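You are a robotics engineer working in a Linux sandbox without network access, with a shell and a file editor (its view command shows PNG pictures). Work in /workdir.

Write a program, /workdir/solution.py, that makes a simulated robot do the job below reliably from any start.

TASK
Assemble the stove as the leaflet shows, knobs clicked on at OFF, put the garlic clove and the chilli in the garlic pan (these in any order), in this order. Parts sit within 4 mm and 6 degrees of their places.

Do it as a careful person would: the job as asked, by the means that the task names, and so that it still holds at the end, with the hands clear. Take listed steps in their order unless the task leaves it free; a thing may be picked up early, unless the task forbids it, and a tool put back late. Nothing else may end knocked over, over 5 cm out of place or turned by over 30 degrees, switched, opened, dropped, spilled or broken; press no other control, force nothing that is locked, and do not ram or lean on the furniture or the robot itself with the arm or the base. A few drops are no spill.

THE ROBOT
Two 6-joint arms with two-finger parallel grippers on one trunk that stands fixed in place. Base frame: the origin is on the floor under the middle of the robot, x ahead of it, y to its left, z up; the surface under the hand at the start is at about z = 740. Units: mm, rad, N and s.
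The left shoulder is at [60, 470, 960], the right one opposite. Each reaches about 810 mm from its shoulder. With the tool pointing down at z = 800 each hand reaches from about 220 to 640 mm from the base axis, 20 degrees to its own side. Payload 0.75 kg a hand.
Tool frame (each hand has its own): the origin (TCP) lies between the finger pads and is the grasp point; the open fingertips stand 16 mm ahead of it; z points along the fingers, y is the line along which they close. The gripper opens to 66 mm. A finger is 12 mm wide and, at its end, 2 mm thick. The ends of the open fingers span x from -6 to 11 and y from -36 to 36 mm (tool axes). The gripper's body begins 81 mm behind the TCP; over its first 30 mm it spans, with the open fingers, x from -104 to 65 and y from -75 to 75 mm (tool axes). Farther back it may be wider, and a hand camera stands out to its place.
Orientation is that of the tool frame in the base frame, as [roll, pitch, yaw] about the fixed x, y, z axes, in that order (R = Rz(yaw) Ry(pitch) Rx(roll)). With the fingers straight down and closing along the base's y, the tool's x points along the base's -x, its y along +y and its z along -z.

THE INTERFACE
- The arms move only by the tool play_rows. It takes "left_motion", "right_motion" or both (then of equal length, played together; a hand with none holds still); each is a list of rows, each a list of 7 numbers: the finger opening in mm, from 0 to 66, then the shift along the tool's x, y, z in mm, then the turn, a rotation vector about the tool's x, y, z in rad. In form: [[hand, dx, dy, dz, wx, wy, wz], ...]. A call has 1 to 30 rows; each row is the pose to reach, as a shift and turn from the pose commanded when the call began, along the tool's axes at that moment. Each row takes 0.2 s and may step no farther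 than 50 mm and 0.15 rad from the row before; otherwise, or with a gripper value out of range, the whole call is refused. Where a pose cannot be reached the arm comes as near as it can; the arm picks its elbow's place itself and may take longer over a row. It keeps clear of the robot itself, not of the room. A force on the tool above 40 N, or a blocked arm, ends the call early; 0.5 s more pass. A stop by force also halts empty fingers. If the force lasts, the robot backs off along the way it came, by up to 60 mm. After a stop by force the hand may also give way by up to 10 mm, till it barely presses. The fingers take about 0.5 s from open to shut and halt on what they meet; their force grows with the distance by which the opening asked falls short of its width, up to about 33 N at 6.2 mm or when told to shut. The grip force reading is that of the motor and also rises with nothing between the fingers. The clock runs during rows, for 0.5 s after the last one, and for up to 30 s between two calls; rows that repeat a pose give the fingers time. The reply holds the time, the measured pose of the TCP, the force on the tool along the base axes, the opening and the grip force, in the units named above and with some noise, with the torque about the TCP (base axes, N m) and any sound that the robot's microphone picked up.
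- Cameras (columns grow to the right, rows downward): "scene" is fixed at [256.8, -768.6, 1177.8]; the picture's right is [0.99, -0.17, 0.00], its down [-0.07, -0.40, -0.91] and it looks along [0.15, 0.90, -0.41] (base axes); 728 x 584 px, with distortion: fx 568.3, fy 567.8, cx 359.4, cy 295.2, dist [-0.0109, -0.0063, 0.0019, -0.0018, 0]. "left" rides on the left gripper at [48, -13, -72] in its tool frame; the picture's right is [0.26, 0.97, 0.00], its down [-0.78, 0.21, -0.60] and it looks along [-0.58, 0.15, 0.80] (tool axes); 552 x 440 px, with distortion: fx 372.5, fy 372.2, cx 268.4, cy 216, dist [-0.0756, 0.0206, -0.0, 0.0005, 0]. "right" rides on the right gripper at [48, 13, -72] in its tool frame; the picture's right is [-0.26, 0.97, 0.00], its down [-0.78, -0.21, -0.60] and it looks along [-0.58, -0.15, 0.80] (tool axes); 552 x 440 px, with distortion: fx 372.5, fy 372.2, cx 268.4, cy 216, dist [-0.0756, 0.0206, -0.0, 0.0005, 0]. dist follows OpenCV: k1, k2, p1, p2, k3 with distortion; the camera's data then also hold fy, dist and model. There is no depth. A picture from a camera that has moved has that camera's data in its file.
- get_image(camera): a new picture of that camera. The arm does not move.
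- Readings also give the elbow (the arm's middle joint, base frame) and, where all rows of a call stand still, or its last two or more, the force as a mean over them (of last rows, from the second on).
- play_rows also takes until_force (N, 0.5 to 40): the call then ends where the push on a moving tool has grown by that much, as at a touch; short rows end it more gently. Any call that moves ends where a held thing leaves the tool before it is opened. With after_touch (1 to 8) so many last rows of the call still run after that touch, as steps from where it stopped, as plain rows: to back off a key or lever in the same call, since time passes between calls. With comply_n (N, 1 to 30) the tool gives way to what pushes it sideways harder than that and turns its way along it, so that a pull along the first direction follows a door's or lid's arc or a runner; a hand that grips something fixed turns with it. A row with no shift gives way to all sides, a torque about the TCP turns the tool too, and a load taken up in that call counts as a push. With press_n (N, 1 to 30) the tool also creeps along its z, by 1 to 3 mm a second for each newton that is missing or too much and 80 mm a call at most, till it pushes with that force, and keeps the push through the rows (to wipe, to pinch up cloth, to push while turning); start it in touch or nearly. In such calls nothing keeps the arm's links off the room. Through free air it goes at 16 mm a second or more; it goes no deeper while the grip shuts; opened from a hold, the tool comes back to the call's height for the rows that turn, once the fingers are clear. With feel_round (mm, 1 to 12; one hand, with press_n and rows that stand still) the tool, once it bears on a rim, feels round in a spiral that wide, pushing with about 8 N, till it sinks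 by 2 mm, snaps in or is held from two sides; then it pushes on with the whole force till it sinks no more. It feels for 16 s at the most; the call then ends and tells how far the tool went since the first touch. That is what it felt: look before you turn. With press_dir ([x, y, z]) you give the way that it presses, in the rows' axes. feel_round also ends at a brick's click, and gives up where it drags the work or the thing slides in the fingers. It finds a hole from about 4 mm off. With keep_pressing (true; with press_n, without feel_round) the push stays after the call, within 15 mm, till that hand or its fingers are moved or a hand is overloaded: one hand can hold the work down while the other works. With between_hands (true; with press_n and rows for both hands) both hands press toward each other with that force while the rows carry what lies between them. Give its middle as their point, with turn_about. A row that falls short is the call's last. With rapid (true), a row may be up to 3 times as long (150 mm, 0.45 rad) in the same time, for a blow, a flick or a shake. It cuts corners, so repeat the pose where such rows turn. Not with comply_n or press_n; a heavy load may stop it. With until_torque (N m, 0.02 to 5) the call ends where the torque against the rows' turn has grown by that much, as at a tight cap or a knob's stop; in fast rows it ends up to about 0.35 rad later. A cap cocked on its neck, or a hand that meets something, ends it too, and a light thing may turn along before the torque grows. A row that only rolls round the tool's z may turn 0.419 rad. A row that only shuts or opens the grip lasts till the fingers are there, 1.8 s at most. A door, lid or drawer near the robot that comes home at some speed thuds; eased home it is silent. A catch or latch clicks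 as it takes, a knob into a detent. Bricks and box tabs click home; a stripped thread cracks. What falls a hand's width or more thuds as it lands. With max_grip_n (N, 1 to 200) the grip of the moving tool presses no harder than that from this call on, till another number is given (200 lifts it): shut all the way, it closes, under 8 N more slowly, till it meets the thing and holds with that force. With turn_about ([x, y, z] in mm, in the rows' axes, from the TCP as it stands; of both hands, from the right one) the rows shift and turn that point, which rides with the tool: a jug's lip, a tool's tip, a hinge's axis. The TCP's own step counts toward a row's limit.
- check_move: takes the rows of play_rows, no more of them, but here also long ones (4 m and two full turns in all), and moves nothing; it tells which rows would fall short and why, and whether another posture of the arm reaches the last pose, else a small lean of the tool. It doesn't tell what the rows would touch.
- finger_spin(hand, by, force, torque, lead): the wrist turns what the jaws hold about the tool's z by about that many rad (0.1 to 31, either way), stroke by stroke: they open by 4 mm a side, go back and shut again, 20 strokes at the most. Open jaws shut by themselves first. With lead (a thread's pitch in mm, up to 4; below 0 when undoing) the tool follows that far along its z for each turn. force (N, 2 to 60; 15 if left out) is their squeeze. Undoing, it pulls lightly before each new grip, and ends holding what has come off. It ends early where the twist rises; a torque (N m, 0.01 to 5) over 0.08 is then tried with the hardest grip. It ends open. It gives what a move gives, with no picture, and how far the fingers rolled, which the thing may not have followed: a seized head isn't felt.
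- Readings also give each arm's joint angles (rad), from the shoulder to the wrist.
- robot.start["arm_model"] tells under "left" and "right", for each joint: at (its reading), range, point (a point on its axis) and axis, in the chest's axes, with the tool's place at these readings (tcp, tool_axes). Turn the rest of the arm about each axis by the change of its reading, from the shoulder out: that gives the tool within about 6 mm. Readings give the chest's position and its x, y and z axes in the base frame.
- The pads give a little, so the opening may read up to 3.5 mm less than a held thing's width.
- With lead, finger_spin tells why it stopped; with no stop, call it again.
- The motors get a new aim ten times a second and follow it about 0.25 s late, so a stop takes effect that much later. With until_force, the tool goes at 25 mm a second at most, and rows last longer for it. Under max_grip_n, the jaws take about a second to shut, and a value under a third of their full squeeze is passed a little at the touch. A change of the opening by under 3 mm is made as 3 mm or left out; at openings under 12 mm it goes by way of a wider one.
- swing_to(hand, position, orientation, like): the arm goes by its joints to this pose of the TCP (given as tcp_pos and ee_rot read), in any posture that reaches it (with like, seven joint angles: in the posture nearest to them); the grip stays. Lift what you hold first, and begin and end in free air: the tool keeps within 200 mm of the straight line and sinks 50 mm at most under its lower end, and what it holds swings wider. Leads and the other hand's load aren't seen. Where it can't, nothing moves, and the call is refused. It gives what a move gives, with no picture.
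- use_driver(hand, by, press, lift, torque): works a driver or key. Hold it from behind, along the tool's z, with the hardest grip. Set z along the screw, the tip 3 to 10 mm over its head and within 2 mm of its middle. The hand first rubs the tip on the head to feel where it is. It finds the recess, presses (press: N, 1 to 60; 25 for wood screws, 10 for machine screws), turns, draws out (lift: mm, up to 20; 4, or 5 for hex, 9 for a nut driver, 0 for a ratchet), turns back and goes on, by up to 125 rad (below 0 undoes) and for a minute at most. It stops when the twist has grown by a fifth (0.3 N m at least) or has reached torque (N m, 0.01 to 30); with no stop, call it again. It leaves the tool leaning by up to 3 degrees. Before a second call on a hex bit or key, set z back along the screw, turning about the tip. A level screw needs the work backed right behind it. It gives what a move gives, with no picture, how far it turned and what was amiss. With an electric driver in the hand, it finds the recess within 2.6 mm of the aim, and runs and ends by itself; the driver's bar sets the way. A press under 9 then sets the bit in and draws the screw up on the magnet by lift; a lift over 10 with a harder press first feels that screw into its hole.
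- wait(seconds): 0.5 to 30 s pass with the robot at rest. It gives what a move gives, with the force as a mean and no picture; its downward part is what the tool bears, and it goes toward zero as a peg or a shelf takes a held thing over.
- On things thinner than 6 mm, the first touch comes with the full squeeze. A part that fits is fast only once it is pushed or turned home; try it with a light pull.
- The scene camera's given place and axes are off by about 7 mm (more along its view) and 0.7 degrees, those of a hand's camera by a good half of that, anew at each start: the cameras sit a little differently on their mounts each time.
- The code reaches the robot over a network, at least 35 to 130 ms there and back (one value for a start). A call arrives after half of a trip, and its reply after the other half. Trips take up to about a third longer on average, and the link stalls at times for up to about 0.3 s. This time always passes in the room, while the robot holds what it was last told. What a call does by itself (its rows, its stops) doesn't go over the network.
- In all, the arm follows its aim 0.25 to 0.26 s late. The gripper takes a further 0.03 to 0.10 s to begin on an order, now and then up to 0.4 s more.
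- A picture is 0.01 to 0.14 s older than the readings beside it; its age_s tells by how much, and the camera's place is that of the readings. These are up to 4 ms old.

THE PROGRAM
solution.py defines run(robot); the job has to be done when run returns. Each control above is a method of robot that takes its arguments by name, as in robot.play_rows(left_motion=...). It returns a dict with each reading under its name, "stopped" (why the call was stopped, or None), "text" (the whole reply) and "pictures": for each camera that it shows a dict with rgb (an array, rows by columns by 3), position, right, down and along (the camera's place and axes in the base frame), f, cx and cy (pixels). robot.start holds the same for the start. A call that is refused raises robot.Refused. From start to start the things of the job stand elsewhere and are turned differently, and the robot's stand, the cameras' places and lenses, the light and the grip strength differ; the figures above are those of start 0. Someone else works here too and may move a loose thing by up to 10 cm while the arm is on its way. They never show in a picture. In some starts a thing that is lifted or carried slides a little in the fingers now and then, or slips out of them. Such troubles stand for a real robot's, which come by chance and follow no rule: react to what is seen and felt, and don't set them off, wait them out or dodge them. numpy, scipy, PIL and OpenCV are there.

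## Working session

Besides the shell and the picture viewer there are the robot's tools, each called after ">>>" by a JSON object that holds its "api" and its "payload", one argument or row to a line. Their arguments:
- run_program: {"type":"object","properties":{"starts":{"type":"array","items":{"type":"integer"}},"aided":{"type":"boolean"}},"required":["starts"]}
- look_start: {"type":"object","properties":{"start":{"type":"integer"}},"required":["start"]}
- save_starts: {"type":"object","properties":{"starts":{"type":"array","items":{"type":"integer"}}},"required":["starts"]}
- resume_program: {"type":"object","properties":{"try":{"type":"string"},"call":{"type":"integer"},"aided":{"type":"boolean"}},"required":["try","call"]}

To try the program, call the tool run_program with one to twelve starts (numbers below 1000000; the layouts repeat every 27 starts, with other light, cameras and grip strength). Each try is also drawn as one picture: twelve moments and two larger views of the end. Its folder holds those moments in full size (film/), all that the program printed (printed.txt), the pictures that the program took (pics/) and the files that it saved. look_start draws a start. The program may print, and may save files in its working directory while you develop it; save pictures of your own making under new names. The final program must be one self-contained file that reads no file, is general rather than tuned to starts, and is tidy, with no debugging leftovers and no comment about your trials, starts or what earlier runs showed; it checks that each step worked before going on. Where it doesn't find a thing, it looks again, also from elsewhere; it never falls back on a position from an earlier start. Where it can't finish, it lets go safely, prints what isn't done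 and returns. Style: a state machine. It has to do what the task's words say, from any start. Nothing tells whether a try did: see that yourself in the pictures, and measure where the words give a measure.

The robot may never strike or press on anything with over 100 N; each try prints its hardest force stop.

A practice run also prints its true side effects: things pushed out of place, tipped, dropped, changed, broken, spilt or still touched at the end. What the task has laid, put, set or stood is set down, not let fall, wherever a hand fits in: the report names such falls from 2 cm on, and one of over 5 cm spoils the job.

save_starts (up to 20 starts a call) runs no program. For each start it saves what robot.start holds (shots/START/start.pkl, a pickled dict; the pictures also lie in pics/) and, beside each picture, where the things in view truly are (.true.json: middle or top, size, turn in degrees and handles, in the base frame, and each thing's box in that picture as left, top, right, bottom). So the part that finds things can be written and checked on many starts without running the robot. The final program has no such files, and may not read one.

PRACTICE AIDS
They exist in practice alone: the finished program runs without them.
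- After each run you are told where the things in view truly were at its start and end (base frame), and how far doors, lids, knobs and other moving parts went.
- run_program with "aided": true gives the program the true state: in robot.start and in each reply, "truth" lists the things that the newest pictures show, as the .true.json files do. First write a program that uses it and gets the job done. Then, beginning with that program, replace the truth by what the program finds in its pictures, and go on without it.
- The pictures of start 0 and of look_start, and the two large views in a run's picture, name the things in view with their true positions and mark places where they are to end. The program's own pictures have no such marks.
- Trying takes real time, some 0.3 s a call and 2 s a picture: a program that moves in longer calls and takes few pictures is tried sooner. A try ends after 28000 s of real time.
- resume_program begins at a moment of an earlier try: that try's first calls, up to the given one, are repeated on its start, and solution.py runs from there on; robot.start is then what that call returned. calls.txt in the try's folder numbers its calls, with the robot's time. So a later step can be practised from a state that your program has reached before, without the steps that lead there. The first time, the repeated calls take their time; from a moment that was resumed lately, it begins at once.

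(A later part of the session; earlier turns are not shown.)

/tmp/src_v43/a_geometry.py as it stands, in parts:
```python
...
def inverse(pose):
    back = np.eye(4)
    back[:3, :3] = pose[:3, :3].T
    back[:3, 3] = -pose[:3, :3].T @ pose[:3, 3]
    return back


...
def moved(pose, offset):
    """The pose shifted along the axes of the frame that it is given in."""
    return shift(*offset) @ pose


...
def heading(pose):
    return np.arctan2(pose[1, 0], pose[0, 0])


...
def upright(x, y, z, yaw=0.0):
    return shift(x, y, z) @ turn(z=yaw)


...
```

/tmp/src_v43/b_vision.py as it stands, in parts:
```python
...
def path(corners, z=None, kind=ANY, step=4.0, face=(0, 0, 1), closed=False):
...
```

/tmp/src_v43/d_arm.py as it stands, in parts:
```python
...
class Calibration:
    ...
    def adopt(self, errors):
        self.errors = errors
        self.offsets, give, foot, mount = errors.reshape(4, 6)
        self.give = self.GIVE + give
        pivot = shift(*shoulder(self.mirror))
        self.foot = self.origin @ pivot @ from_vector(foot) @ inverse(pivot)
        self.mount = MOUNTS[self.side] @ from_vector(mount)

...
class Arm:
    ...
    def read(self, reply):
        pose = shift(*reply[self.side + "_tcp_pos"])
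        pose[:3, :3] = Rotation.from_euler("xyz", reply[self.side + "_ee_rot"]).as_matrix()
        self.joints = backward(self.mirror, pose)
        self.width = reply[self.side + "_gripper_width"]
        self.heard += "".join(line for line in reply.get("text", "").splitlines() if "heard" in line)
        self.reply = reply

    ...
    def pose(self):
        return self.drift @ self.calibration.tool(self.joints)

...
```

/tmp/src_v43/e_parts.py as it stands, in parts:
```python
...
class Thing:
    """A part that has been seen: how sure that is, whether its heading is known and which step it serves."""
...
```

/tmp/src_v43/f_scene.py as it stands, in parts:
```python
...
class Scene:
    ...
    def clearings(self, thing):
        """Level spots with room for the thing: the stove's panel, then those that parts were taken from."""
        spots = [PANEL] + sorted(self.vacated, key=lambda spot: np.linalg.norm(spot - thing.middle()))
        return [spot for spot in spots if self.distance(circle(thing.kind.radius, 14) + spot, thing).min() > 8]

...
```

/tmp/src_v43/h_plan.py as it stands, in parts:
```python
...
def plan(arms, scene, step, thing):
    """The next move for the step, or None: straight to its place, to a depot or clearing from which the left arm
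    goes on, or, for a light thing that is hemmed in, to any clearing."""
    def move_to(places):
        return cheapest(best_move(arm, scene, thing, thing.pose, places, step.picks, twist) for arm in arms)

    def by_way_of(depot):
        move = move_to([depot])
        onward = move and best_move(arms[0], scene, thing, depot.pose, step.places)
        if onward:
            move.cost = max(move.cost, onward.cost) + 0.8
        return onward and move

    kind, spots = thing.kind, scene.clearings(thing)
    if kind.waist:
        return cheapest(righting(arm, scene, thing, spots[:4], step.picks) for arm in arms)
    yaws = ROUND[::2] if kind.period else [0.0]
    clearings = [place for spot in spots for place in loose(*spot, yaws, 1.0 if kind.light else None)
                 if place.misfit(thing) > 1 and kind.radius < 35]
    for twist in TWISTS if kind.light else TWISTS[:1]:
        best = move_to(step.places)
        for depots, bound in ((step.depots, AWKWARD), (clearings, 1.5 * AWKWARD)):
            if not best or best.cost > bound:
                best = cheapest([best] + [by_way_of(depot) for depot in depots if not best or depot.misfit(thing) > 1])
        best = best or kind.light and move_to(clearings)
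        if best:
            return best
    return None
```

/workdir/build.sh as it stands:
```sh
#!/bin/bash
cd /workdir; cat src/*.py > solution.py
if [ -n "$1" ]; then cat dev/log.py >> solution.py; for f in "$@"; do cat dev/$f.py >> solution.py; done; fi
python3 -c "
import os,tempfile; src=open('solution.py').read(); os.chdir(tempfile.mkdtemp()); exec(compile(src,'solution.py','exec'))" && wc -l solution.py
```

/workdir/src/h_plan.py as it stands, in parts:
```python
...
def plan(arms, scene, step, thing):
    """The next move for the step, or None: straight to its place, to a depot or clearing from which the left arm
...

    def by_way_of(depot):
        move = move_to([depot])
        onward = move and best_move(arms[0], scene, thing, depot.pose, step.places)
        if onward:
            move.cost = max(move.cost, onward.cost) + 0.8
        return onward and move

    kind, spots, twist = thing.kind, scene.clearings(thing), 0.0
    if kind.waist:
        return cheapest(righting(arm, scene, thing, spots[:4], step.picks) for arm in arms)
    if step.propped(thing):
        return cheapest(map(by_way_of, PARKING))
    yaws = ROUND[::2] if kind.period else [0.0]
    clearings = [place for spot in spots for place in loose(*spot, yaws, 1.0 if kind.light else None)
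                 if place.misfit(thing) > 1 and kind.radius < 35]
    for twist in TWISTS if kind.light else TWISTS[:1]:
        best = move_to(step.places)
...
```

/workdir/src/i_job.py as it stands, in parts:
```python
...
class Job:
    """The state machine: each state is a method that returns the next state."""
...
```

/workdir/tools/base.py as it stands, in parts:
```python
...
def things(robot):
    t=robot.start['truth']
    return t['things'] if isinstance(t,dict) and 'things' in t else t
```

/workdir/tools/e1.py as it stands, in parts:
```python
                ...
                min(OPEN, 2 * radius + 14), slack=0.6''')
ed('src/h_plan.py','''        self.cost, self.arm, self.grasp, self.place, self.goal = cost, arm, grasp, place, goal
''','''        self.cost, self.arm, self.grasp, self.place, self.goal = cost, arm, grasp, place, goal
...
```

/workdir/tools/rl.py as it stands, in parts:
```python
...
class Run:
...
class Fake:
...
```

```bash
cd /workdir && python3 - <<'E'
p='src/h_plan.py'; s=open(p).read()
old='''    kind, spots = thing.kind, scene.clearings(thing)
'''
new='''    kind, spots, twist = thing.kind, scene.clearings(thing), 0.0
'''
assert old in s; s=s.replace(old,new); open(p,'w').write(s)
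E
sed -n '/^def plan(/,$p' src/h_plan.py; grep -h -E "SHIFTED|PLAN pan (on|support over the small)|JUDGE" runs/061_start13679/out.txt | cut -c1-220
cat > /tmp/park.py <<'E'
import sys,time
sys.path.insert(0,'/workdir/tools')
from rl import *
for st in (1,4,8,12,16,20,23,13679):
    r=Run('61_%d'%st); cal=[e for e in r.log if e['t']=='cal'][0]
    job=Job(Fake(st))
    for a in job.arms: a.calibration.origin=cal[a.side][0]; a.calibration.adopt(cal[a.side][1])
    job.scene.to_base=inverse(job.arms[0].calibration.foot)
    for step in job.steps[:12]:
        step.thing = Thing(step.kind, step.places[0].pose.copy()); step.thing.step = step; step.done = True; job.scene.things.append(step.thing)
    step=job.steps[11]; step.done=False; step.tries=2; step.thing.pose=moved(step.thing.pose,(2,2,4))
    if st==23: step.thing.pose=upright(40,-130,848,np.radians(62))
    t=time.time(); m=plan(job.arms,job.scene,step,step.thing)
    out=[st,round(time.time()-t),m and (round(float(m.cost),1),m.arm.side,round(np.degrees(heading(m.goal))))]
    if m:
        step.thing.pose=m.goal; s=job.steps[7]; s.done=False; s.thing.pose=moved(s.thing.pose,(3,7,4))
        k=plan(job.arms,job.scene,s,s.thing); out.append(k and (round(float(k.cost),1),k.arm.side))
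    print(out,flush=True)
E
timeout 500 python3 /tmp/park.py
```

```text
def plan(arms, scene, step, thing):
    """The next move for the step, or None: straight to its place, to a depot or clearing from which the left arm
    goes on, or, for a light thing that is hemmed in, to any clearing. A propped pan is parked on the other burner."""
    def move_to(places):
        return cheapest(best_move(arm, scene, thing, thing.pose, places, step.picks, twist) for arm in arms)

    def by_way_of(depot):
        move = move_to([depot])
        onward = move and best_move(arms[0], scene, thing, depot.pose, step.places)
        if onward:
            move.cost = max(move.cost, onward.cost) + 0.8
        return onward and move

    kind, spots, twist = thing.kind, scene.clearings(thing), 0.0
    if kind.waist:
        return cheapest(righting(arm, scene, thing, spots[:4], step.picks) for arm in arms)
    if step.propped(thing):
        return cheapest(map(by_way_of, PARKING))
    yaws = ROUND[::2] if kind.period else [0.0]
    clearings = [place for spot in spots for place in loose(*spot, yaws, 1.0 if kind.light else None)
                 if place.misfit(thing) > 1 and kind.radius < 35]
    for twist in TWISTS if kind.light else TWISTS[:1]:
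        best = move_to(step.places)
        for depots, bound in ((step.depots, AWKWARD), (clearings, 1.5 * AWKWARD)):
            if not best or best.cost > bound:
                best = cheapest([best] + [by_way_of(depot) for depot in depots if not best or depot.misfit(thing) > 1])
        best = best or kind.light and move_to(clearings)
        if best:
            return best
    return None
SHIFTED SEAT 45 8.7
#102 t=252 PLAN pan support over the small burner try 1 left cost 0.7 tilt 0 from (171.3 379.0 742.5|-0.0 0.1 87) to (41.2 -123.8 813.0|0.0 0.0 0) 
#277 t=550 PLAN pan on the small burner try 1 left cost 2.4 tilt 30 from (263.3 -1.5 739.8|-0.0 0.1 -92) to (35.0 -130.0 844.0|0.0 0.0 -125) 
#320 t=801 PLAN pan on the small burner try 2 left cost 2.7 tilt 25 from (230.5 6.1 739.3|-0.0 0.1 -78) to (35.0 -130.0 844.0|0.0 0.0 -125) 
JUDGE BAD drip bowl [ -23. -518.  -48.] yaw 0 tilt 0; drip bowl [ -23. -258.  -48.] yaw 0 tilt 0; large burner head [-144. -465.  -41.] yaw 0 tilt 0; small burner head [ 181. -393.  -41.] yaw 0 tilt 0; large burner cap [
[1, 116, (2.7, 'left', -150), (0.6, 'left')]
[4, 109, (2.7, 'left', -150), (0.6, 'left')]
[8, 121, (2.7, 'left', -150), (0.5, 'left')]
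[12, 144, (2.7, 'left', -150), (0.5, 'left')]
```

```bash
cd /workdir && sed -i 's/        return cheapest(map(by_way_of, PARKING))/        return move_to(PARKING)/' src/h_plan.py && timeout 400 python3 /tmp/park.py; sed -n '/^#277/,/^#320/p' runs/061_start13679/out.txt | cut -c1-230; grep -A8 "PLAN pan support over the small" runs/061_start13679/out.txt | cut -c1-200; ./build.sh trace propped
```

```text
[1, 11, (1.9, 'left', -150), (0.6, 'left')]
[4, 5, (1.9, 'left', -150), (0.6, 'left')]
[8, 6, (1.9, 'left', -150), (0.5, 'left')]
[12, 8, (1.9, 'left', -150), (0.5, 'left')]
[16, 7, (1.9, 'left', -150), (0.6, 'left')]
[20, 9, (1.8, 'left', -150), (0.7, 'left')]
[23, 6, (1.7, 'left', 90), (0.5, 'left')]
[13679, 6, (1.9, 'left', -150), (0.5, 'left')]
#277 t=550 PLAN pan on the small burner try 1 left cost 2.4 tilt 30 from (263.3 -1.5 739.8|-0.0 0.1 -92) to (35.0 -130.0 844.0|0.0 0.0 -125) 
   #279 track d[0. 0. 0.] 0.93 (262.9 -1.1 740.4|-0.3 0.3 -92) was (0.4 -0.4 -0.6|-0.0 0.1 0) T(263 -1 744| -92)
   #284 grasp CARRY w 2.9 33.0 (0.3 -1.6 0.2|-0.1 -0.1 -0)
  #286 play_rows STOP ['stopped in row 26 (left hand): the held thing left the tool; the commanded pose is now the measured one']
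  #286 blocked [ 2.4 -2.1  7.7] [0.2 0.9 0.1]
#286 travel EXC Stopped()
#287 RECOVER SEEK (38.4 -132.9 933.2|-2.6 -5.0 -124)
  #294 EXAMINE g3 0.58? mid(172 -12 805) lean 20 -> None T(231 7 744| -79)
  #304 EXAMINE g2 0.57? mid(13 36 880) lean 8 -> None T(231 7 744| -79)
  #315 EXAMINE g0 0.82 mid(230 6 770) lean 0 -> g0 0.87 mid(230 6 770) lean 0 T(231 7 744| -79)
#290 SEEK PLAN (230.5 6.1 739.3|-0.0 0.1 -78)
#320 t=801 PLAN pan on the small burner try 2 left cost 2.7 tilt 25 from (230.5 6.1 739.3|-0.0 0.1 -78) to (35.0 -130.0 844.0|0.0 0.0 -125) 
#102 t=252 PLAN pan support over the small burner try 1 left cost 0.7 tilt 0 from (171.3 379.0 742.5|-0.0 0.1 87) to (41.2 -123.8 813.0|0.0 0.0 0) 
   #104 track d[0. 0. 0.] 0.81 (170.8 378.9 742.9|-0.0 0.2 86) was (0.5 0.0 -0.4|-0.0 0.1 0) T(171 380 761|0 -93)
   #109 grasp CARRY w 3.6 33.0 (-0.0 -0.5 1.0|0.0 0.3 -0)
   #113 load d[0. 0. 0.] 0.79  slid (-0.1 2.6 -5.0|0.4 -7.2 -0) at (39.1 -119.7 828.1|0.4 -7.5 -0) T(39 -122 845|8 -180) w 3.4
     #114 bring 7: (-0.8 -1.2 7.1|-0.1 -0.3 -0) [5.8, -3.7, -4.8]
   #115 load d[0. 0. 0.] 0.84  slid (-0.3 2.8 -4.8|0.5 -7.2 -0) at (40.1 -124.1 820.4|-0.2 -0.1 -0) T(40 -124 837|1 -180) w 3.4
     #117 bring 4: (0.0 0.5 3.8|0.2 0.1 0) [3.6, -1.2, -3.3]
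     #118 bring 0: (0.5 2.1 1.7|-0.2 -0.2 0) [0.0, 1.0, 2.7]
     #119 bring -3: (2.4 0.9 1.7|-0.5 0.2 -0) [-5.4, 2.9, 4.2]
2188 solution.py
```

>>> {"api": "run_program", "payload": {
  "starts": [1,4,8,12,16,20,23,25],
  "aided": true
}}

```text
start 1: the program ran to its end; ended at 1151 s after 581 calls; force stops 0; side effects: none; picture: runs/062_start1/film.png
truly, at the start (base frame, mm): table stove body middle [411.0, 182.0, 780.0], turned -94.0 degrees; drip bowl middle [630.0, -175.0, 757.0], turned -90.0 degrees; large burner head middle [333.0, -130.0, 766.0], turned -90.0 degrees; large burner cap middle [435.0, -292.0, 749.0], turned -90.0 degrees; pan support middle [610.0, 584.0, 761.0], turned -90.0 degrees; drip bowl middle [458.0, -175.0, 757.0], turned -90.0 degrees; small burner head middle [670.0, -295.0, 766.0], turned -90.0 degrees; small burner cap middle [333.0, -210.0, 749.0], turned -90.0 degrees; pan support middle [402.0, 583.0, 761.0], turned -90.0 degrees; stirring spoon middle [581.0, -358.0, 757.0], turned -90.0 degrees; garlic pan middle [706.0, 193.0, 770.0], turned -90.0 degrees; stove knob middle [333.0, -285.0, 756.0], turned -65.0 degrees; stove knob middle [333.0, -350.0, 756.0], turned -130.0 degrees; garlic clove middle [506.0, -295.0, 753.0], turned -20.0 degrees; pan top [705.0, 257.0, 744.0], turned -90.0 degrees; chilli middle [591.0, -294.0, 752.0], turned 5.0 degrees
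truly, at the end (base frame, mm): table stove body middle [411.0, 182.0, 780.0], turned -94.0 degrees; drip bowl middle [630.0, -175.0, 757.0], turned -90.0 degrees; large burner head middle [333.0, -130.0, 766.0], turned -90.0 degrees; large burner cap middle [435.0, -292.0, 749.0], turned -90.0 degrees; pan support middle [439.0, 49.0, 827.0], turned 176.0 degrees; drip bowl middle [458.0, -175.0, 757.0], turned -90.0 degrees; small burner head middle [670.0, -295.0, 766.0], turned -90.0 degrees; small burner cap middle [333.0, -210.0, 749.0], turned -90.0 degrees; pan support middle [454.0, 309.0, 827.0], turned -94.0 degrees; stirring spoon middle [412.0, 182.0, 816.0], turned -93.0 degrees; garlic pan middle [399.0, -2.0, 874.0], turned -127.0 degrees; stove knob middle [299.0, 59.0, 823.0], turned -94.0 degrees; stove knob middle [315.0, 319.0, 823.0], turned -94.0 degrees; garlic clove middle [440.0, 71.0, 857.0], turned 0.0 degrees; pan top [438.0, 49.0, 848.0], turned -127.0 degrees; chilli middle [424.0, 37.0, 856.0], turned -47.0 degrees
All done.

start 4: the program ran to its end; ended at 1093 s after 563 calls; force stops 0; side effects: none; picture: runs/062_start4/film.png
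truly, at the start (base frame, mm): table stove body middle [463.0, 279.0, 780.0], turned -91.0 degrees; drip bowl middle [630.0, -75.0, 757.0], turned -90.0 degrees; large burner head middle [333.0, -30.0, 766.0], turned -90.0 degrees; large burner cap middle [435.0, -192.0, 749.0], turned -90.0 degrees; pan support middle [601.0, 665.0, 761.0], turned -94.0 degrees; drip bowl middle [458.0, -75.0, 757.0], turned -90.0 degrees; small burner head middle [670.0, -195.0, 766.0], turned -90.0 degrees; small burner cap middle [333.0, -110.0, 749.0], turned -90.0 degrees; pan support middle [394.0, 679.0, 761.0], turned -94.0 degrees; stirring spoon middle [581.0, -258.0, 757.0], turned -90.0 degrees; garlic pan middle [710.0, 226.0, 770.0], turned -90.0 degrees; stove knob middle [333.0, -185.0, 756.0], turned -65.0 degrees; stove knob middle [333.0, -250.0, 756.0], turned -130.0 degrees; garlic clove middle [506.0, -195.0, 753.0], turned -20.0 degrees; pan top [710.0, 290.0, 744.0], turned -90.0 degrees; chilli middle [591.0, -193.0, 752.0], turned 5.0 degrees
truly, at the end (base frame, mm): table stove body middle [464.0, 279.0, 780.0], turned -91.0 degrees; drip bowl middle [630.0, -75.0, 757.0], turned -90.0 degrees; large burner head middle [333.0, -30.0, 766.0], turned -90.0 degrees; large burner cap middle [435.0, -192.0, 749.0], turned -90.0 degrees; pan support middle [497.0, 147.0, 827.0], turned 179.0 degrees; drip bowl middle [458.0, -75.0, 757.0], turned -90.0 degrees; small burner head middle [670.0, -195.0, 766.0], turned -90.0 degrees; small burner cap middle [333.0, -110.0, 749.0], turned -90.0 degrees; stirring spoon middle [462.0, 278.0, 816.0], turned -91.0 degrees; garlic pan middle [461.0, 95.0, 874.0], turned -124.0 degrees; stove knob middle [361.0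, 410.0, 823.0], turned -91.0 degrees; garlic clove middle [459.0, 165.0, 856.0], turned 149.0 degrees; pan top [497.0, 148.0, 848.0], turned -124.0 degrees; chilli middle [492.0, 126.0, 855.0], turned -14.0 degrees; dishcloth middle [414.0, -503.0, 753.0], its own corners [[555.0, -469.0, 741.0], [495.0, -614.0, 741.0], [299.0, -498.0, 741.0], [350.0, -342.0, 741.0]], 41% lying open; grate tray middle [497.0, 672.0, 746.0], turned -94.0 degrees
All done.

start 8: the program ran to its end; ended at 1059 s after 556 calls; force stops 0; side effects: none; picture: runs/062_start8/film.png
truly, at the start (base frame, mm): table stove body middle [415.0, 281.0, 780.0], turned -88.0 degrees; drip bowl middle [631.0, -79.0, 757.0], turned -91.0 degrees; large burner head middle [335.0, -28.0, 766.0], turned -91.0 degrees; large burner cap middle [434.0, -192.0, 749.0], turned -91.0 degrees; pan support middle [608.0, 659.0, 761.0], turned -91.0 degrees; drip bowl middle [459.0, -75.0, 757.0], turned -91.0 degrees; small burner head middle [669.0, -199.0, 766.0], turned -91.0 degrees; small burner cap middle [333.0, -108.0, 749.0], turned -91.0 degrees; pan support middle [400.0, 662.0, 761.0], turned -91.0 degrees; stirring spoon middle [578.0, -261.0, 757.0], turned -91.0 degrees; garlic pan middle [706.0, 204.0, 770.0], turned -89.0 degrees; stove knob middle [332.0, -183.0, 756.0], turned -66.0 degrees; stove knob middle [331.0, -248.0, 756.0], turned -131.0 degrees; garlic clove middle [504.0, -196.0, 753.0], turned -21.0 degrees; pan top [705.0, 268.0, 744.0], turned -89.0 degrees; chilli middle [589.0, -196.0, 752.0], turned 4.0 degrees
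truly, at the end (base frame, mm): table stove body middle [415.0, 281.0, 780.0], turned -88.0 degrees; drip bowl middle [631.0, -79.0, 757.0], turned -91.0 degrees; large burner head middle [335.0, -28.0, 766.0], turned -91.0 degrees; large burner cap middle [434.0, -192.0, 749.0], turned -91.0 degrees; pan support middle [455.0, 152.0, 827.0], turned -178.0 degrees; drip bowl middle [459.0, -75.0, 757.0], turned -91.0 degrees; small burner head middle [669.0, -199.0, 766.0], turned -91.0 degrees; small burner cap middle [333.0, -108.0, 749.0], turned -91.0 degrees; pan support middle [448.0, 412.0, 827.0], turned -88.0 degrees; stirring spoon middle [415.0, 279.0, 816.0], turned -88.0 degrees; garlic pan middle [419.0, 98.0, 874.0], turned -123.0 degrees; stove knob middle [315.0, 148.0, 823.0], turned -89.0 degrees; garlic clove middle [450.0, 173.0, 857.0], turned 22.0 degrees; pan top [454.0, 152.0, 848.0], turned -123.0 degrees; chilli middle [450.0, 134.0, 856.0], turned -10.0 degrees; dishcloth middle [414.0, -503.0, 753.0], its own corners [[555.0, -469.0, 741.0], [495.0, -614.0, 741.0], [299.0, -498.0, 741.0], [350.0, -342.0, 741.0]], 41% lying open
All done.

start 12: the program ran to its end; ended at 1136 s after 566 calls; force stops 0; side effects: none; picture: runs/062_start12/film.png
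truly, at the start (base frame, mm): table stove body middle [359.0, 227.0, 780.0], turned -91.0 degrees; drip bowl middle [580.0, -125.0, 757.0], turned -90.0 degrees; large burner head middle [283.0, -80.0, 766.0], turned -90.0 degrees; large burner cap middle [385.0, -242.0, 749.0], turned -90.0 degrees; pan support middle [563.0, 610.0, 761.0], turned -93.0 degrees; drip bowl middle [408.0, -125.0, 757.0], turned -90.0 degrees; small burner head middle [620.0, -245.0, 766.0], turned -90.0 degrees; small burner cap middle [283.0, -160.0, 749.0], turned -90.0 degrees; pan support middle [355.0, 619.0, 761.0], turned -93.0 degrees; stirring spoon middle [531.0, -308.0, 757.0], turned -90.0 degrees; garlic pan middle [659.0, 186.0, 770.0], turned -89.0 degrees; stove knob middle [283.0, -235.0, 756.0], turned -65.0 degrees; stove knob middle [283.0, -300.0, 756.0], turned -130.0 degrees; garlic clove middle [456.0, -245.0, 753.0], turned -20.0 degrees; pan top [657.0, 250.0, 744.0], turned -89.0 degrees; chilli middle [541.0, -244.0, 752.0], turned 5.0 degrees
truly, at the end (base frame, mm): table stove body middle [359.0, 227.0, 780.0], turned -91.0 degrees; drip bowl middle [580.0, -125.0, 757.0], turned -90.0 degrees; large burner head middle [283.0, -80.0, 766.0], turned -90.0 degrees; large burner cap middle [385.0, -242.0, 749.0], turned -90.0 degrees; pan support middle [396.0, 356.0, 827.0], turned -91.0 degrees; drip bowl middle [408.0, -125.0, 757.0], turned -90.0 degrees; small burner head middle [620.0, -245.0, 766.0], turned -90.0 degrees; small burner cap middle [283.0, -160.0, 749.0], turned -90.0 degrees; pan support middle [394.0, 97.0, 827.0], turned 179.0 degrees; stirring spoon middle [357.0, 227.0, 816.0], turned -90.0 degrees; garlic pan middle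 [355.0, 44.0, 874.0], turned -126.0 degrees; stove knob middle [257.0, 358.0, 823.0], turned -91.0 degrees; stove knob middle [254.0, 98.0, 823.0], turned -90.0 degrees; garlic clove middle [394.0, 116.0, 857.0], turned 2.0 degrees; pan top [393.0, 95.0, 848.0], turned -126.0 degrees; chilli middle [384.0, 80.0, 856.0], turned -30.0 degrees
All done.

start 16: the program ran to its end; ended at 1081 s after 542 calls; force stops 0; side effects: none; picture: runs/062_start16/film.png
truly, at the start (base frame, mm): table stove body middle [409.0, 231.0, 780.0], turned -89.0 degrees; drip bowl middle [580.0, -125.0, 757.0], turned -90.0 degrees; large burner head middle [283.0, -80.0, 766.0], turned -90.0 degrees; large burner cap middle [385.0, -242.0, 749.0], turned -90.0 degrees; pan support middle [548.0, 637.0, 761.0], turned -86.0 degrees; drip bowl middle [408.0, -125.0, 757.0], turned -90.0 degrees; small burner head middle [620.0, -245.0, 766.0], turned -90.0 degrees; small burner cap middle [283.0, -160.0, 749.0], turned -90.0 degrees; pan support middle [340.0, 622.0, 761.0], turned -86.0 degrees; stirring spoon middle [531.0, -308.0, 757.0], turned -90.0 degrees; garlic pan middle [663.0, 149.0, 770.0], turned -88.0 degrees; stove knob middle [283.0, -235.0, 756.0], turned -65.0 degrees; stove knob middle [283.0, -300.0, 756.0], turned -130.0 degrees; garlic clove middle [456.0, -245.0, 753.0], turned -20.0 degrees; pan top [660.0, 213.0, 744.0], turned -88.0 degrees; chilli middle [541.0, -243.0, 752.0], turned 5.0 degrees
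truly, at the end (base frame, mm): table stove body middle [409.0, 231.0, 780.0], turned -89.0 degrees; drip bowl middle [580.0, -125.0, 757.0], turned -90.0 degrees; large burner head middle [283.0, -80.0, 766.0], turned -90.0 degrees; large burner cap middle [385.0, -242.0, 749.0], turned -90.0 degrees; pan support middle [442.0, 361.0, 827.0], turned -89.0 degrees; drip bowl middle [408.0, -125.0, 757.0], turned -90.0 degrees; small burner head middle [620.0, -245.0, 766.0], turned -90.0 degrees; small burner cap middle [283.0, -160.0, 749.0], turned -90.0 degrees; pan support middle [445.0, 100.0, 827.0], turned -179.0 degrees; stirring spoon middle [406.0, 231.0, 816.0], turned -89.0 degrees; garlic pan middle [409.0, 48.0, 874.0], turned -124.0 degrees; stove knob middle [303.0, 360.0, 823.0], turned -90.0 degrees; stove knob middle [306.0, 100.0, 823.0], turned -90.0 degrees; garlic clove middle [441.0, 123.0, 857.0], turned 20.0 degrees; pan top [445.0, 101.0, 848.0], turned -124.0 degrees; chilli middle [437.0, 83.0, 856.0], turned -29.0 degrees
All done.

start 20: the program ran to its end; ended at 1146 s after 537 calls; force stops 0; side effects: none; picture: runs/062_start20/film.png
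truly, at the start (base frame, mm): table stove body middle [404.0, 174.0, 780.0], turned -91.0 degrees; drip bowl middle [577.0, -190.0, 757.0], turned -92.0 degrees; large burner head middle [281.0, -137.0, 766.0], turned -92.0 degrees; large burner cap middle [379.0, -302.0, 749.0], turned -92.0 degrees; pan support middle [559.0, 580.0, 761.0], turned -90.0 degrees; drip bowl middle [405.0, -186.0, 757.0], turned -92.0 degrees; small burner head middle [614.0, -311.0, 766.0], turned -92.0 degrees; small burner cap middle [279.0, -217.0, 749.0], turned -92.0 degrees; pan support middle [351.0, 580.0, 761.0], turned -90.0 degrees; stirring spoon middle [523.0, -372.0, 757.0], turned -92.0 degrees; garlic pan middle [663.0, 113.0, 770.0], turned -93.0 degrees; stove knob middle [277.0, -292.0, 756.0], turned -67.0 degrees; stove knob middle [275.0, -357.0, 756.0], turned -132.0 degrees; garlic clove middle [449.0, -307.0, 753.0], turned -22.0 degrees; pan top [666.0, 177.0, 744.0], turned -93.0 degrees; chilli middle [535.0, -308.0, 752.0], turned 3.0 degrees
truly, at the end (base frame, mm): table stove body middle [404.0, 174.0, 780.0], turned -91.0 degrees; drip bowl middle [577.0, -190.0, 757.0], turned -92.0 degrees; large burner head middle [281.0, -137.0, 766.0], turned -92.0 degrees; large burner cap middle [379.0, -302.0, 749.0], turned -92.0 degrees; pan support middle [442.0, 304.0, 827.0], turned -91.0 degrees; drip bowl middle [405.0, -186.0, 757.0], turned -92.0 degrees; small burner head middle [614.0, -311.0, 766.0], turned -92.0 degrees; small burner cap middle [279.0, -217.0, 749.0], turned -92.0 degrees; pan support middle [436.0, 44.0, 827.0], turned 178.0 degrees; stirring spoon middle [405.0, 176.0, 816.0], turned -91.0 degrees; garlic pan middle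 [397.0, -8.0, 874.0], turned -127.0 degrees; stove knob middle [303.0, 307.0, 823.0], turned -91.0 degrees; stove knob middle [297.0, 47.0, 823.0], turned -92.0 degrees; garlic clove middle [414.0, 43.0, 857.0], turned -83.0 degrees; pan top [435.0, 43.0, 848.0], turned -127.0 degrees; chilli middle [444.0, 26.0, 856.0], turned 29.0 degrees
All done.

start 23: the program ran to its end; ended at 1205 s after 585 calls; force stops 0; side effects: none; picture: runs/062_start23/film.png
truly, at the start (base frame, mm): table stove body middle [437.0, 345.0, 780.0], turned -86.0 degrees; drip bowl middle [631.0, -35.0, 757.0], turned -92.0 degrees; large burner head middle [335.0, 20.0, 766.0], turned -92.0 degrees; large burner cap middle [432.0, -146.0, 749.0], turned -92.0 degrees; pan support middle [609.0, 730.0, 761.0], turned -90.0 degrees; drip bowl middle [459.0, -29.0, 757.0], turned -92.0 degrees; small burner head middle [667.0, -156.0, 766.0], turned -92.0 degrees; small burner cap middle [333.0, -60.0, 749.0], turned -92.0 degrees; pan support middle [401.0, 730.0, 761.0], turned -90.0 degrees; stirring spoon middle [575.0, -216.0, 757.0], turned -92.0 degrees; garlic pan middle [707.0, 249.0, 770.0], turned 89.0 degrees; stove knob middle [330.0, -135.0, 756.0], turned -67.0 degrees; stove knob middle [328.0, -200.0, 756.0], turned -132.0 degrees; garlic clove middle [502.0, -151.0, 753.0], turned -22.0 degrees; pan top [706.0, 185.0, 744.0], turned 89.0 degrees; chilli middle [588.0, -152.0, 752.0], turned 3.0 degrees
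truly, at the end (base frame, mm): table stove body middle [437.0, 345.0, 780.0], turned -86.0 degrees; drip bowl middle [631.0, -35.0, 757.0], turned -92.0 degrees; large burner head middle [335.0, 20.0, 766.0], turned -92.0 degrees; large burner cap middle [432.0, -145.0, 749.0], turned -92.0 degrees; pan support middle [481.0, 219.0, 827.0], turned -176.0 degrees; drip bowl middle [459.0, -29.0, 757.0], turned -92.0 degrees; small burner head middle [667.0, -156.0, 766.0], turned -92.0 degrees; small burner cap middle [333.0, -60.0, 749.0], turned -92.0 degrees; pan support middle [460.0, 477.0, 827.0], turned -86.0 degrees; stirring spoon middle [434.0, 345.0, 816.0], turned -85.0 degrees; garlic pan middle [449.0, 162.0, 874.0], turned -119.0 degrees; stove knob middle [343.0, 207.0, 823.0], turned -86.0 degrees; garlic clove middle [476.0, 198.0, 857.0], turned -17.0 degrees; pan top [480.0, 218.0, 848.0], turned -119.0 degrees; chilli middle [490.0, 236.0, 856.0], turned -23.0 degrees; dishcloth middle [414.0, -453.0, 753.0], its own corners [[555.0, -420.0, 741.0], [494.0, -565.0, 741.0], [298.0, -448.0, 741.0], [350.0, -292.0, 741.0]], 41% lying open
All done.

start 25: the program ran to its end; ended at 1078 s after 556 calls; force stops 0; side effects: none; picture: runs/062_start25/film.png
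truly, at the start (base frame, mm): table stove body middle [417.0, 206.0, 780.0], turned -91.0 degrees; drip bowl middle [631.0, -171.0, 757.0], turned -91.0 degrees; large burner head middle [334.0, -123.0, 766.0], turned -91.0 degrees; large burner cap middle [434.0, -286.0, 749.0], turned -91.0 degrees; pan support middle [609.0, 580.0, 761.0], turned -90.0 degrees; drip bowl middle [459.0, -169.0, 757.0], turned -91.0 degrees; small burner head middle [669.0, -292.0, 766.0], turned -91.0 degrees; small burner cap middle [333.0, -203.0, 749.0], turned -91.0 degrees; pan support middle [401.0, 580.0, 761.0], turned -90.0 degrees; stirring spoon middle [579.0, -354.0, 757.0], turned -91.0 degrees; garlic pan middle [711.0, 166.0, 770.0], turned -87.0 degrees; stove knob middle [332.0, -278.0, 756.0], turned -66.0 degrees; stove knob middle [332.0, -343.0, 756.0], turned -131.0 degrees; garlic clove middle [505.0, -290.0, 753.0], turned -21.0 degrees; pan top [708.0, 229.0, 744.0], turned -87.0 degrees; chilli middle [590.0, -289.0, 752.0], turned 4.0 degrees
truly, at the end (base frame, mm): table stove body middle [417.0, 206.0, 780.0], turned -90.0 degrees; drip bowl middle [631.0, -171.0, 757.0], turned -91.0 degrees; large burner head middle [334.0, -123.0, 766.0], turned -91.0 degrees; large burner cap middle [434.0, -286.0, 749.0], turned -91.0 degrees; pan support middle [452.0, 75.0, 827.0], turned 179.0 degrees; drip bowl middle [459.0, -169.0, 757.0], turned -91.0 degrees; small burner head middle [669.0, -292.0, 766.0], turned -91.0 degrees; small burner cap middle [333.0, -203.0, 749.0], turned -91.0 degrees; pan support middle [455.0, 335.0, 827.0], turned -90.0 degrees; stirring spoon middle [417.0, 205.0, 816.0], turned -90.0 degrees; garlic pan middle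 [413.0, 24.0, 874.0], turned -126.0 degrees; stove knob middle [312.0, 77.0, 823.0], turned -90.0 degrees; stove knob middle [314.0, 337.0, 823.0], turned -91.0 degrees; garlic clove middle [452.0, 95.0, 857.0], turned 4.0 degrees; pan top [451.0, 76.0, 848.0], turned -126.0 degrees; chilli middle [443.0, 63.0, 855.0], turned -43.0 degrees
All done.
```

```bash
cd /workdir; for d in runs/062_*; do echo "== $d"; sed -n '/PLAN pan on the small burner try 1/,$p' $d/out.txt | grep -E "PLAN [a-z]|STOP|EXC|SEEK|CENTRE|Trace|cpu" | cut -c1-190; grep JUDGE $d/out.txt | tr ';' '\n' | grep -v -E "bowl|burner" ; done
```

```text
== runs/062_start1
#302 t=611 PLAN pan on the small burner try 1 left cost 2.2 tilt 30 from (289.1 93.7 740.3|-0.1 0.2 -86) to (35.0 -130.0 844.0|0.0 0.0 -125) 
#335 t=696 PLAN pan on the small burner try 2 left cost 1.8 tilt 27 from (40.6 -136.0 848.3|1.5 -1.4 -124) to (35.0 130.0 844.0|0.0 0.0 -150) 
#371 t=768 PLAN pan support over the small burner try 3 left cost 0.7 tilt 2 from (30.0 -123.4 814.3|1.5 -1.5 -90) to (35.0 -130.0 810.0|0.0 0.0 -90) 
#401 t=815 PLAN pan on the small burner try 3 left cost 1.9 tilt 29 from (35.6 128.2 844.0|0.0 0.0 -150) to (35.0 -130.0 844.0|0.0 0.0 -125) 
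   CHECK FAILED CENTRE 1.58
#433 CENTRE CHECK (35.0 -130.0 844.0|0.0 0.0 -125)
   CHECK FAILED CENTRE 1.03
#452 CENTRE CHECK (35.0 -130.0 844.0|0.0 0.0 -125)
#481 t=958 PLAN garlic clove in the pan try 1 right cost 2.0 tilt 0 from (124.1 -470.0 744.1|-0.1 0.0 -19) to (-120.0 -185.0 810.0|0.0 0.0 -15) 
#498 t=1004 PLAN garlic clove in the pan try 2 left cost 1.1 tilt 0 from (-119.0 -185.2 810.0|0.0 0.0 -15) to (35.0 -110.0 847.0|0.0 0.0 0) 
#523 t=1043 PLAN chilli in the pan try 1 right cost 2.1 tilt 0 from (208.8 -464.4 744.4|0.0 -0.0 8) to (-120.0 -185.0 810.0|0.0 0.0 0) 
#541 t=1083 PLAN chilli in the pan try 2 left cost 1.3 tilt 0 from (-120.2 -184.1 810.0|0.0 0.0 0) to (20.9 -144.1 847.0|0.0 0.0 -45) 
cpu 319
== runs/062_start12
#261 t=526 PLAN pan on the small burner try 1 left cost 1.8 tilt 29 from (298.5 26.3 739.4|-0.3 0.2 -88) to (35.0 -130.0 844.0|0.0 0.0 -125) 
  #270 play_rows STOP ['stopped in row 7 (left hand): the held thing left the tool; the commanded pose is now the measured one']
#270 travel EXC Stopped()
#271 RECOVER SEEK (296.7 26.6 832.9|1.1 -5.3 -89)
#274 SEEK PLAN (295.6 35.2 739.5|0.0 0.2 -82)
#281 t=596 PLAN pan on the small burner try 2 left cost 2.1 tilt 32 from (295.6 35.2 739.5|0.0 0.2 -82) to (35.0 -130.0 844.0|0.0 0.0 -125) 
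#309 t=666 PLAN pan on the small burner try 3 left cost 1.9 tilt 30 from (34.0 -131.8 846.7|-0.0 1.6 -125) to (35.0 130.0 844.0|0.0 0.0 -150) 
#346 t=741 PLAN pan support over the small burner try 3 left cost 0.6 tilt 2 from (36.6 -136.8 811.6|-0.1 1.6 -90) to (35.0 -130.0 810.0|0.0 0.0 -90) 
#378 t=788 PLAN pan on the small burner try 4 left cost 1.9 tilt 29 from (34.9 127.5 844.0|0.0 0.0 -150) to (35.0 -130.0 844.0|0.0 0.0 -125) 
   CHECK FAILED CENTRE 4.43
#418 CENTRE CHECK (35.0 -130.0 844.0|0.0 0.0 -125)
   CHECK FAILED CENTRE 2.37
#439 CENTRE CHECK (35.0 -130.0 844.0|0.0 0.0 -125)
#461 t=941 PLAN garlic clove in the pan try 1 right cost 2.0 tilt 0 from (102.4 -470.6 744.1|-0.0 0.0 -21) to (-120.0 -185.0 810.0|0.0 0.0 0) 
#484 t=992 PLAN garlic clove in the pan try 2 left cost 1.1 tilt 0 from (-119.7 -183.2 810.0|0.0 0.0 -0) to (35.0 -110.0 847.0|0.0 0.0 0) 
#509 t=1032 PLAN chilli in the pan try 1 right cost 2.1 tilt 0 from (188.7 -469.7 744.3|-0.0 -0.0 5) to (-120.0 -185.0 810.0|0.0 0.0 0) 
#535 t=1082 PLAN chilli in the pan try 2 left cost 1.2 tilt 0 from (-119.2 -185.8 810.0|0.0 0.0 -0) to (25.0 -147.3 847.0|0.0 0.0 -30) 
cpu 240
== runs/062_start16
#262 t=542 PLAN pan on the small burner try 1 left cost 2.3 tilt 29 from (250.7 -22.1 739.9|0.2 0.1 -88) to (35.0 -130.0 844.0|0.0 0.0 -125) 
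#294 t=627 PLAN pan on the small burner try 2 left cost 1.9 tilt 30 from (41.5 -133.3 847.0|0.2 1.8 -125) to (35.0 130.0 844.0|0.0 0.0 -150) 
#331 t=701 PLAN pan support over the small burner try 3 left cost 0.6 tilt 2 from (36.4 -139.1 812.2|-0.1 1.6 -0) to (35.0 -130.0 810.0|0.0 0.0 0) 
#363 t=750 PLAN pan on the small burner try 3 left cost 1.9 tilt 29 from (35.8 127.0 844.0|0.0 0.0 -150) to (35.0 -130.0 844.0|0.0 0.0 -125) 
   CHECK FAILED CENTRE 2.91
#397 CENTRE CHECK (35.0 -130.0 844.0|0.0 0.0 -125)
   CHECK FAILED CENTRE 1.05
#417 CENTRE CHECK (35.0 -130.0 844.0|0.0 0.0 -125)
#439 t=886 PLAN garlic clove in the pan try 1 right cost 2.0 tilt 0 from (44.8 -474.6 744.1|-0.1 0.0 -23) to (-120.0 -185.0 810.0|0.0 0.0 0) 
#460 t=931 PLAN garlic clove in the pan try 2 left cost 1.1 tilt 0 from (-119.5 -185.1 810.0|0.0 0.0 0) to (29.8 -110.7 847.0|0.0 0.0 15) 
#482 t=971 PLAN chilli in the pan try 1 right cost 2.1 tilt 0 from (127.5 -474.6 744.1|0.0 -0.0 4) to (-120.0 -185.0 810.0|0.0 0.0 0) 
#506 t=1020 PLAN chilli in the pan try 2 left cost 1.2 tilt 0 from (-119.7 -184.5 810.0|0.0 0.0 -0) to (25.0 -147.3 847.0|0.0 0.0 -30) 
cpu 309
== runs/062_start20
#319 t=714 PLAN pan on the small burner try 1 left cost 2.2 tilt 29 from (262.3 8.7 740.0|0.1 -0.0 -91) to (35.0 -130.0 844.0|0.0 0.0 -125) 
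#350 t=802 PLAN pan on the small burner try 2 left cost 1.9 tilt 29 from (40.8 -134.9 847.0|-1.3 0.3 -121) to (35.0 130.0 844.0|0.0 0.0 -150) 
#386 t=874 PLAN pan support over the small burner try 3 left cost 0.7 tilt 2 from (44.6 -130.3 811.9|-1.5 0.1 89) to (35.0 -130.0 810.0|0.0 0.0 90) 
#423 t=930 PLAN pan on the small burner try 3 left cost 1.8 tilt 29 from (36.2 129.2 844.0|0.0 0.0 -150) to (35.0 -130.0 844.0|0.0 0.0 -125) 
#470 t=1010 PLAN garlic clove in the pan try 1 right cost 2.0 tilt 17 from (57.9 -479.2 744.1|-0.1 0.0 -23) to (15.0 -130.0 847.0|0.0 0.0 -90) 
#496 t=1060 PLAN chilli in the pan try 1 right cost 2.1 tilt 17 from (143.6 -479.1 744.1|0.0 -0.0 4) to (45.0 -147.3 847.0|0.0 0.0 30) 
cpu 286
== runs/062_start23
#274 t=575 PLAN pan on the small burner try 1 left cost 4.1 tilt 29 from (255.6 -180.6 739.6|0.2 -0.1 85) to (35.0 -130.0 844.0|0.0 0.0 60) 
#302 t=647 PLAN pan on the small burner try 2 left cost 2.3 tilt 29 from (36.3 -130.8 844.0|0.0 0.0 60) to (35.0 -130.0 844.0|0.0 0.0 -125) 
#346 t=760 PLAN pan on the small burner try 3 left cost 1.9 tilt 30 from (40.0 -125.1 846.5|0.1 1.8 -131) to (35.0 130.0 844.0|0.0 0.0 -150) 
#383 t=829 PLAN pan support over the small burner try 3 left cost 0.6 tilt 2 from (36.2 -139.5 811.7|-0.1 1.7 0) to (35.0 -130.0 810.0|0.0 0.0 0) 
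#414 t=879 PLAN pan on the small burner try 4 left cost 1.9 tilt 29 from (34.8 128.7 844.0|0.0 0.0 -150) to (35.0 -130.0 844.0|0.0 0.0 -125) 
   CHECK FAILED CENTRE 2.60
#452 CENTRE CHECK (35.0 -130.0 844.0|0.0 0.0 -125)
#478 t=994 PLAN garlic clove in the pan try 1 right cost 3.0 tilt 0 from (26.6 -498.4 744.1|-0.1 0.1 -29) to (-140.5 -469.7 745.4|0.0 0.0 -60) 
#495 t=1031 PLAN garlic clove in the pan try 2 left cost 2.2 tilt 26 from (-140.9 -470.7 745.4|0.0 0.0 -60) to (25.0 -147.3 847.0|0.0 0.0 -30) 
#521 t=1078 PLAN chilli in the pan try 1 right cost 3.0 tilt 9 from (110.7 -506.4 744.4|-0.0 -0.0 -2) to (-140.5 -469.7 745.4|0.0 0.0 -60) 
#542 t=1126 PLAN chilli in the pan try 2 left cost 2.2 tilt 26 from (-139.1 -468.6 745.4|0.0 0.0 -60) to (45.0 -112.7 847.0|0.0 0.0 -30) 
cpu 484
== runs/062_start25
#261 t=522 PLAN pan on the small burner try 1 left cost 2.3 tilt 30 from (290.4 26.2 740.9|-0.2 -0.1 -86) to (35.0 -130.0 844.0|0.0 0.0 -125) 
#300 t=616 PLAN pan on the small burner try 2 left cost 1.8 tilt 27 from (40.1 -135.0 847.0|0.3 -1.6 -127) to (35.0 130.0 844.0|0.0 0.0 -150) 
#333 t=685 PLAN pan support over the small burner try 3 left cost 0.7 tilt 2 from (36.4 -121.8 812.0|-0.1 -2.0 -90) to (35.0 -130.0 810.0|0.0 0.0 -90) 
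#366 t=737 PLAN pan on the small burner try 3 left cost 1.9 tilt 29 from (36.8 128.3 844.0|0.0 0.0 -150) to (35.0 -130.0 844.0|0.0 0.0 -125) 
   CHECK FAILED CENTRE 2.02
#405 CENTRE CHECK (35.0 -130.0 844.0|0.0 0.0 -125)
   CHECK FAILED CENTRE 1.03
#428 CENTRE CHECK (35.0 -130.0 844.0|0.0 0.0 -125)
#451 t=890 PLAN garlic clove in the pan try 1 right cost 2.0 tilt 0 from (92.3 -494.0 744.1|-0.0 0.0 -22) to (-120.0 -185.0 810.0|0.0 0.0 -15) 
#471 t=936 PLAN garlic clove in the pan try 2 left cost 1.1 tilt 0 from (-119.6 -185.6 810.0|0.0 0.0 -15) to (35.0 -110.0 847.0|0.0 0.0 0) 
#492 t=972 PLAN chilli in the pan try 1 right cost 2.1 tilt 0 from (176.2 -493.6 744.6|0.0 -0.0 5) to (-120.0 -185.0 810.0|0.0 0.0 -15) 
#516 t=1016 PLAN chilli in the pan try 2 left cost 1.2 tilt 0 from (-119.0 -185.5 810.0|0.0 0.0 -15) to (20.9 -144.1 847.0|0.0 0.0 -45) 
cpu 279
== runs/062_start4
#269 t=548 PLAN pan on the small burner try 1 left cost 3.7 tilt 29 from (246.2 13.4 739.9|-0.0 0.1 -89) to (35.0 -130.0 844.0|0.0 0.0 -125) 
#311 t=641 PLAN pan on the small burner try 2 left cost 1.9 tilt 29 from (38.9 -129.8 849.1|0.2 0.2 -125) to (35.0 130.0 844.0|0.0 0.0 -150) 
#349 t=710 PLAN pan support over the small burner try 3 left cost 0.7 tilt 2 from (30.5 -137.7 814.8|1.6 1.7 90) to (35.0 -130.0 810.0|0.0 0.0 90) 
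#383 t=761 PLAN pan on the small burner try 3 left cost 1.9 tilt 29 from (36.0 127.5 844.0|0.0 0.0 -150) to (35.0 -130.0 844.0|0.0 0.0 -125) 
   CHECK FAILED CENTRE 2.74
#418 CENTRE CHECK (35.0 -130.0 844.0|0.0 0.0 -125)
   CHECK FAILED CENTRE 1.85
#441 CENTRE CHECK (35.0 -130.0 844.0|0.0 0.0 -125)
#466 t=904 PLAN garlic clove in the pan try 1 right cost 2.8 tilt 17 from (48.3 -471.8 744.0|-0.1 0.0 -21) to (-120.0 -185.0 810.0|0.0 0.0 30) 
#485 t=946 PLAN garlic clove in the pan try 2 left cost 1.7 tilt 9 from (-118.0 -184.3 810.0|0.0 0.0 30) to (20.9 -115.9 847.0|0.0 0.0 45) 
#508 t=990 PLAN chilli in the pan try 1 right cost 2.7 tilt 17 from (132.4 -471.0 744.4|-0.0 -0.0 5) to (-120.0 -185.0 810.0|0.0 0.0 30) 
#529 t=1032 PLAN chilli in the pan try 2 left cost 1.7 tilt 9 from (-120.7 -184.9 810.0|0.0 0.0 30) to (29.8 -149.3 847.0|0.0 0.0 -15) 
cpu 272
== runs/062_start8
#268 t=545 PLAN pan on the small burner try 1 left cost 2.1 tilt 29 from (288.7 -21.8 740.2|0.4 0.3 -91) to (35.0 -130.0 844.0|0.0 0.0 -125) 
#291 t=586 PLAN pan on the small burner try 2 left cost 1.9 tilt 30 from (36.3 -131.8 846.7|0.1 1.7 -125) to (35.0 130.0 844.0|0.0 0.0 -150) 
#331 t=659 PLAN pan support over the small burner try 3 left cost 0.6 tilt 2 from (36.8 -137.1 811.8|-0.1 1.6 90) to (35.0 -130.0 810.0|0.0 0.0 90) 
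#364 t=712 PLAN pan on the small burner try 3 left cost 1.9 tilt 29 from (35.9 128.6 844.0|0.0 0.0 -150) to (35.0 -130.0 844.0|0.0 0.0 -125) 
   CHECK FAILED CENTRE 1.07
#404 CENTRE CHECK (35.0 -130.0 844.0|0.0 0.0 -125)
   CHECK FAILED CENTRE 1.01
#427 CENTRE CHECK (35.0 -130.0 844.0|0.0 0.0 -125)
#449 t=860 PLAN garlic clove in the pan try 1 right cost 2.7 tilt 17 from (74.1 -478.2 744.2|-0.1 0.0 -25) to (-120.0 -185.0 810.0|0.0 0.0 15) 
#474 t=910 PLAN garlic clove in the pan try 2 left cost 1.5 tilt 9 from (-119.5 -184.8 810.0|0.0 0.0 15) to (29.8 -110.7 847.0|0.0 0.0 15) 
#501 t=955 PLAN chilli in the pan try 1 right cost 2.7 tilt 17 from (159.5 -482.2 744.4|-0.0 -0.0 2) to (-120.0 -185.0 810.0|0.0 0.0 15) 
#525 t=1001 PLAN chilli in the pan try 2 left cost 1.5 tilt 9 from (-119.7 -186.0 810.0|0.0 0.0 15) to (29.8 -149.3 847.0|0.0 0.0 -15) 
cpu 164
```

```bash
cd /workdir && ./build.sh && cp -r src /tmp/src_v44 && cp solution.py /tmp/solution_v44.py && wc -l solution.py && awk 'length>120' solution.py | wc -l && python3 -m pyflakes solution.py; python3 -c "import ast;ast.parse(open('solution.py').read())"; grep -n -i -E "trace|debug|truth|open\(|pickle|imwrite|start 0|run 0|TODO" solution.py | head; cat build.sh
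```

```text
2051 solution.py
2051 solution.py
0
341:    def trace(self, edges, reach):
448:        traces = [view.trace(each.at(now), reach) for view, each in zip(views, shown)]
449:        pixels, normals, seen, strengths = map(np.array, zip(*traces))
#!/bin/bash
cd /workdir; cat src/*.py > solution.py
if [ -n "$1" ]; then cat dev/log.py >> solution.py; for f in "$@"; do cat dev/$f.py >> solution.py; done; fi
python3 -c "
import os,tempfile; src=open('solution.py').read(); os.chdir(tempfile.mkdtemp()); exec(compile(src,'solution.py','exec'))" && wc -l solution.py
python3.13: No module named pyflakes
```

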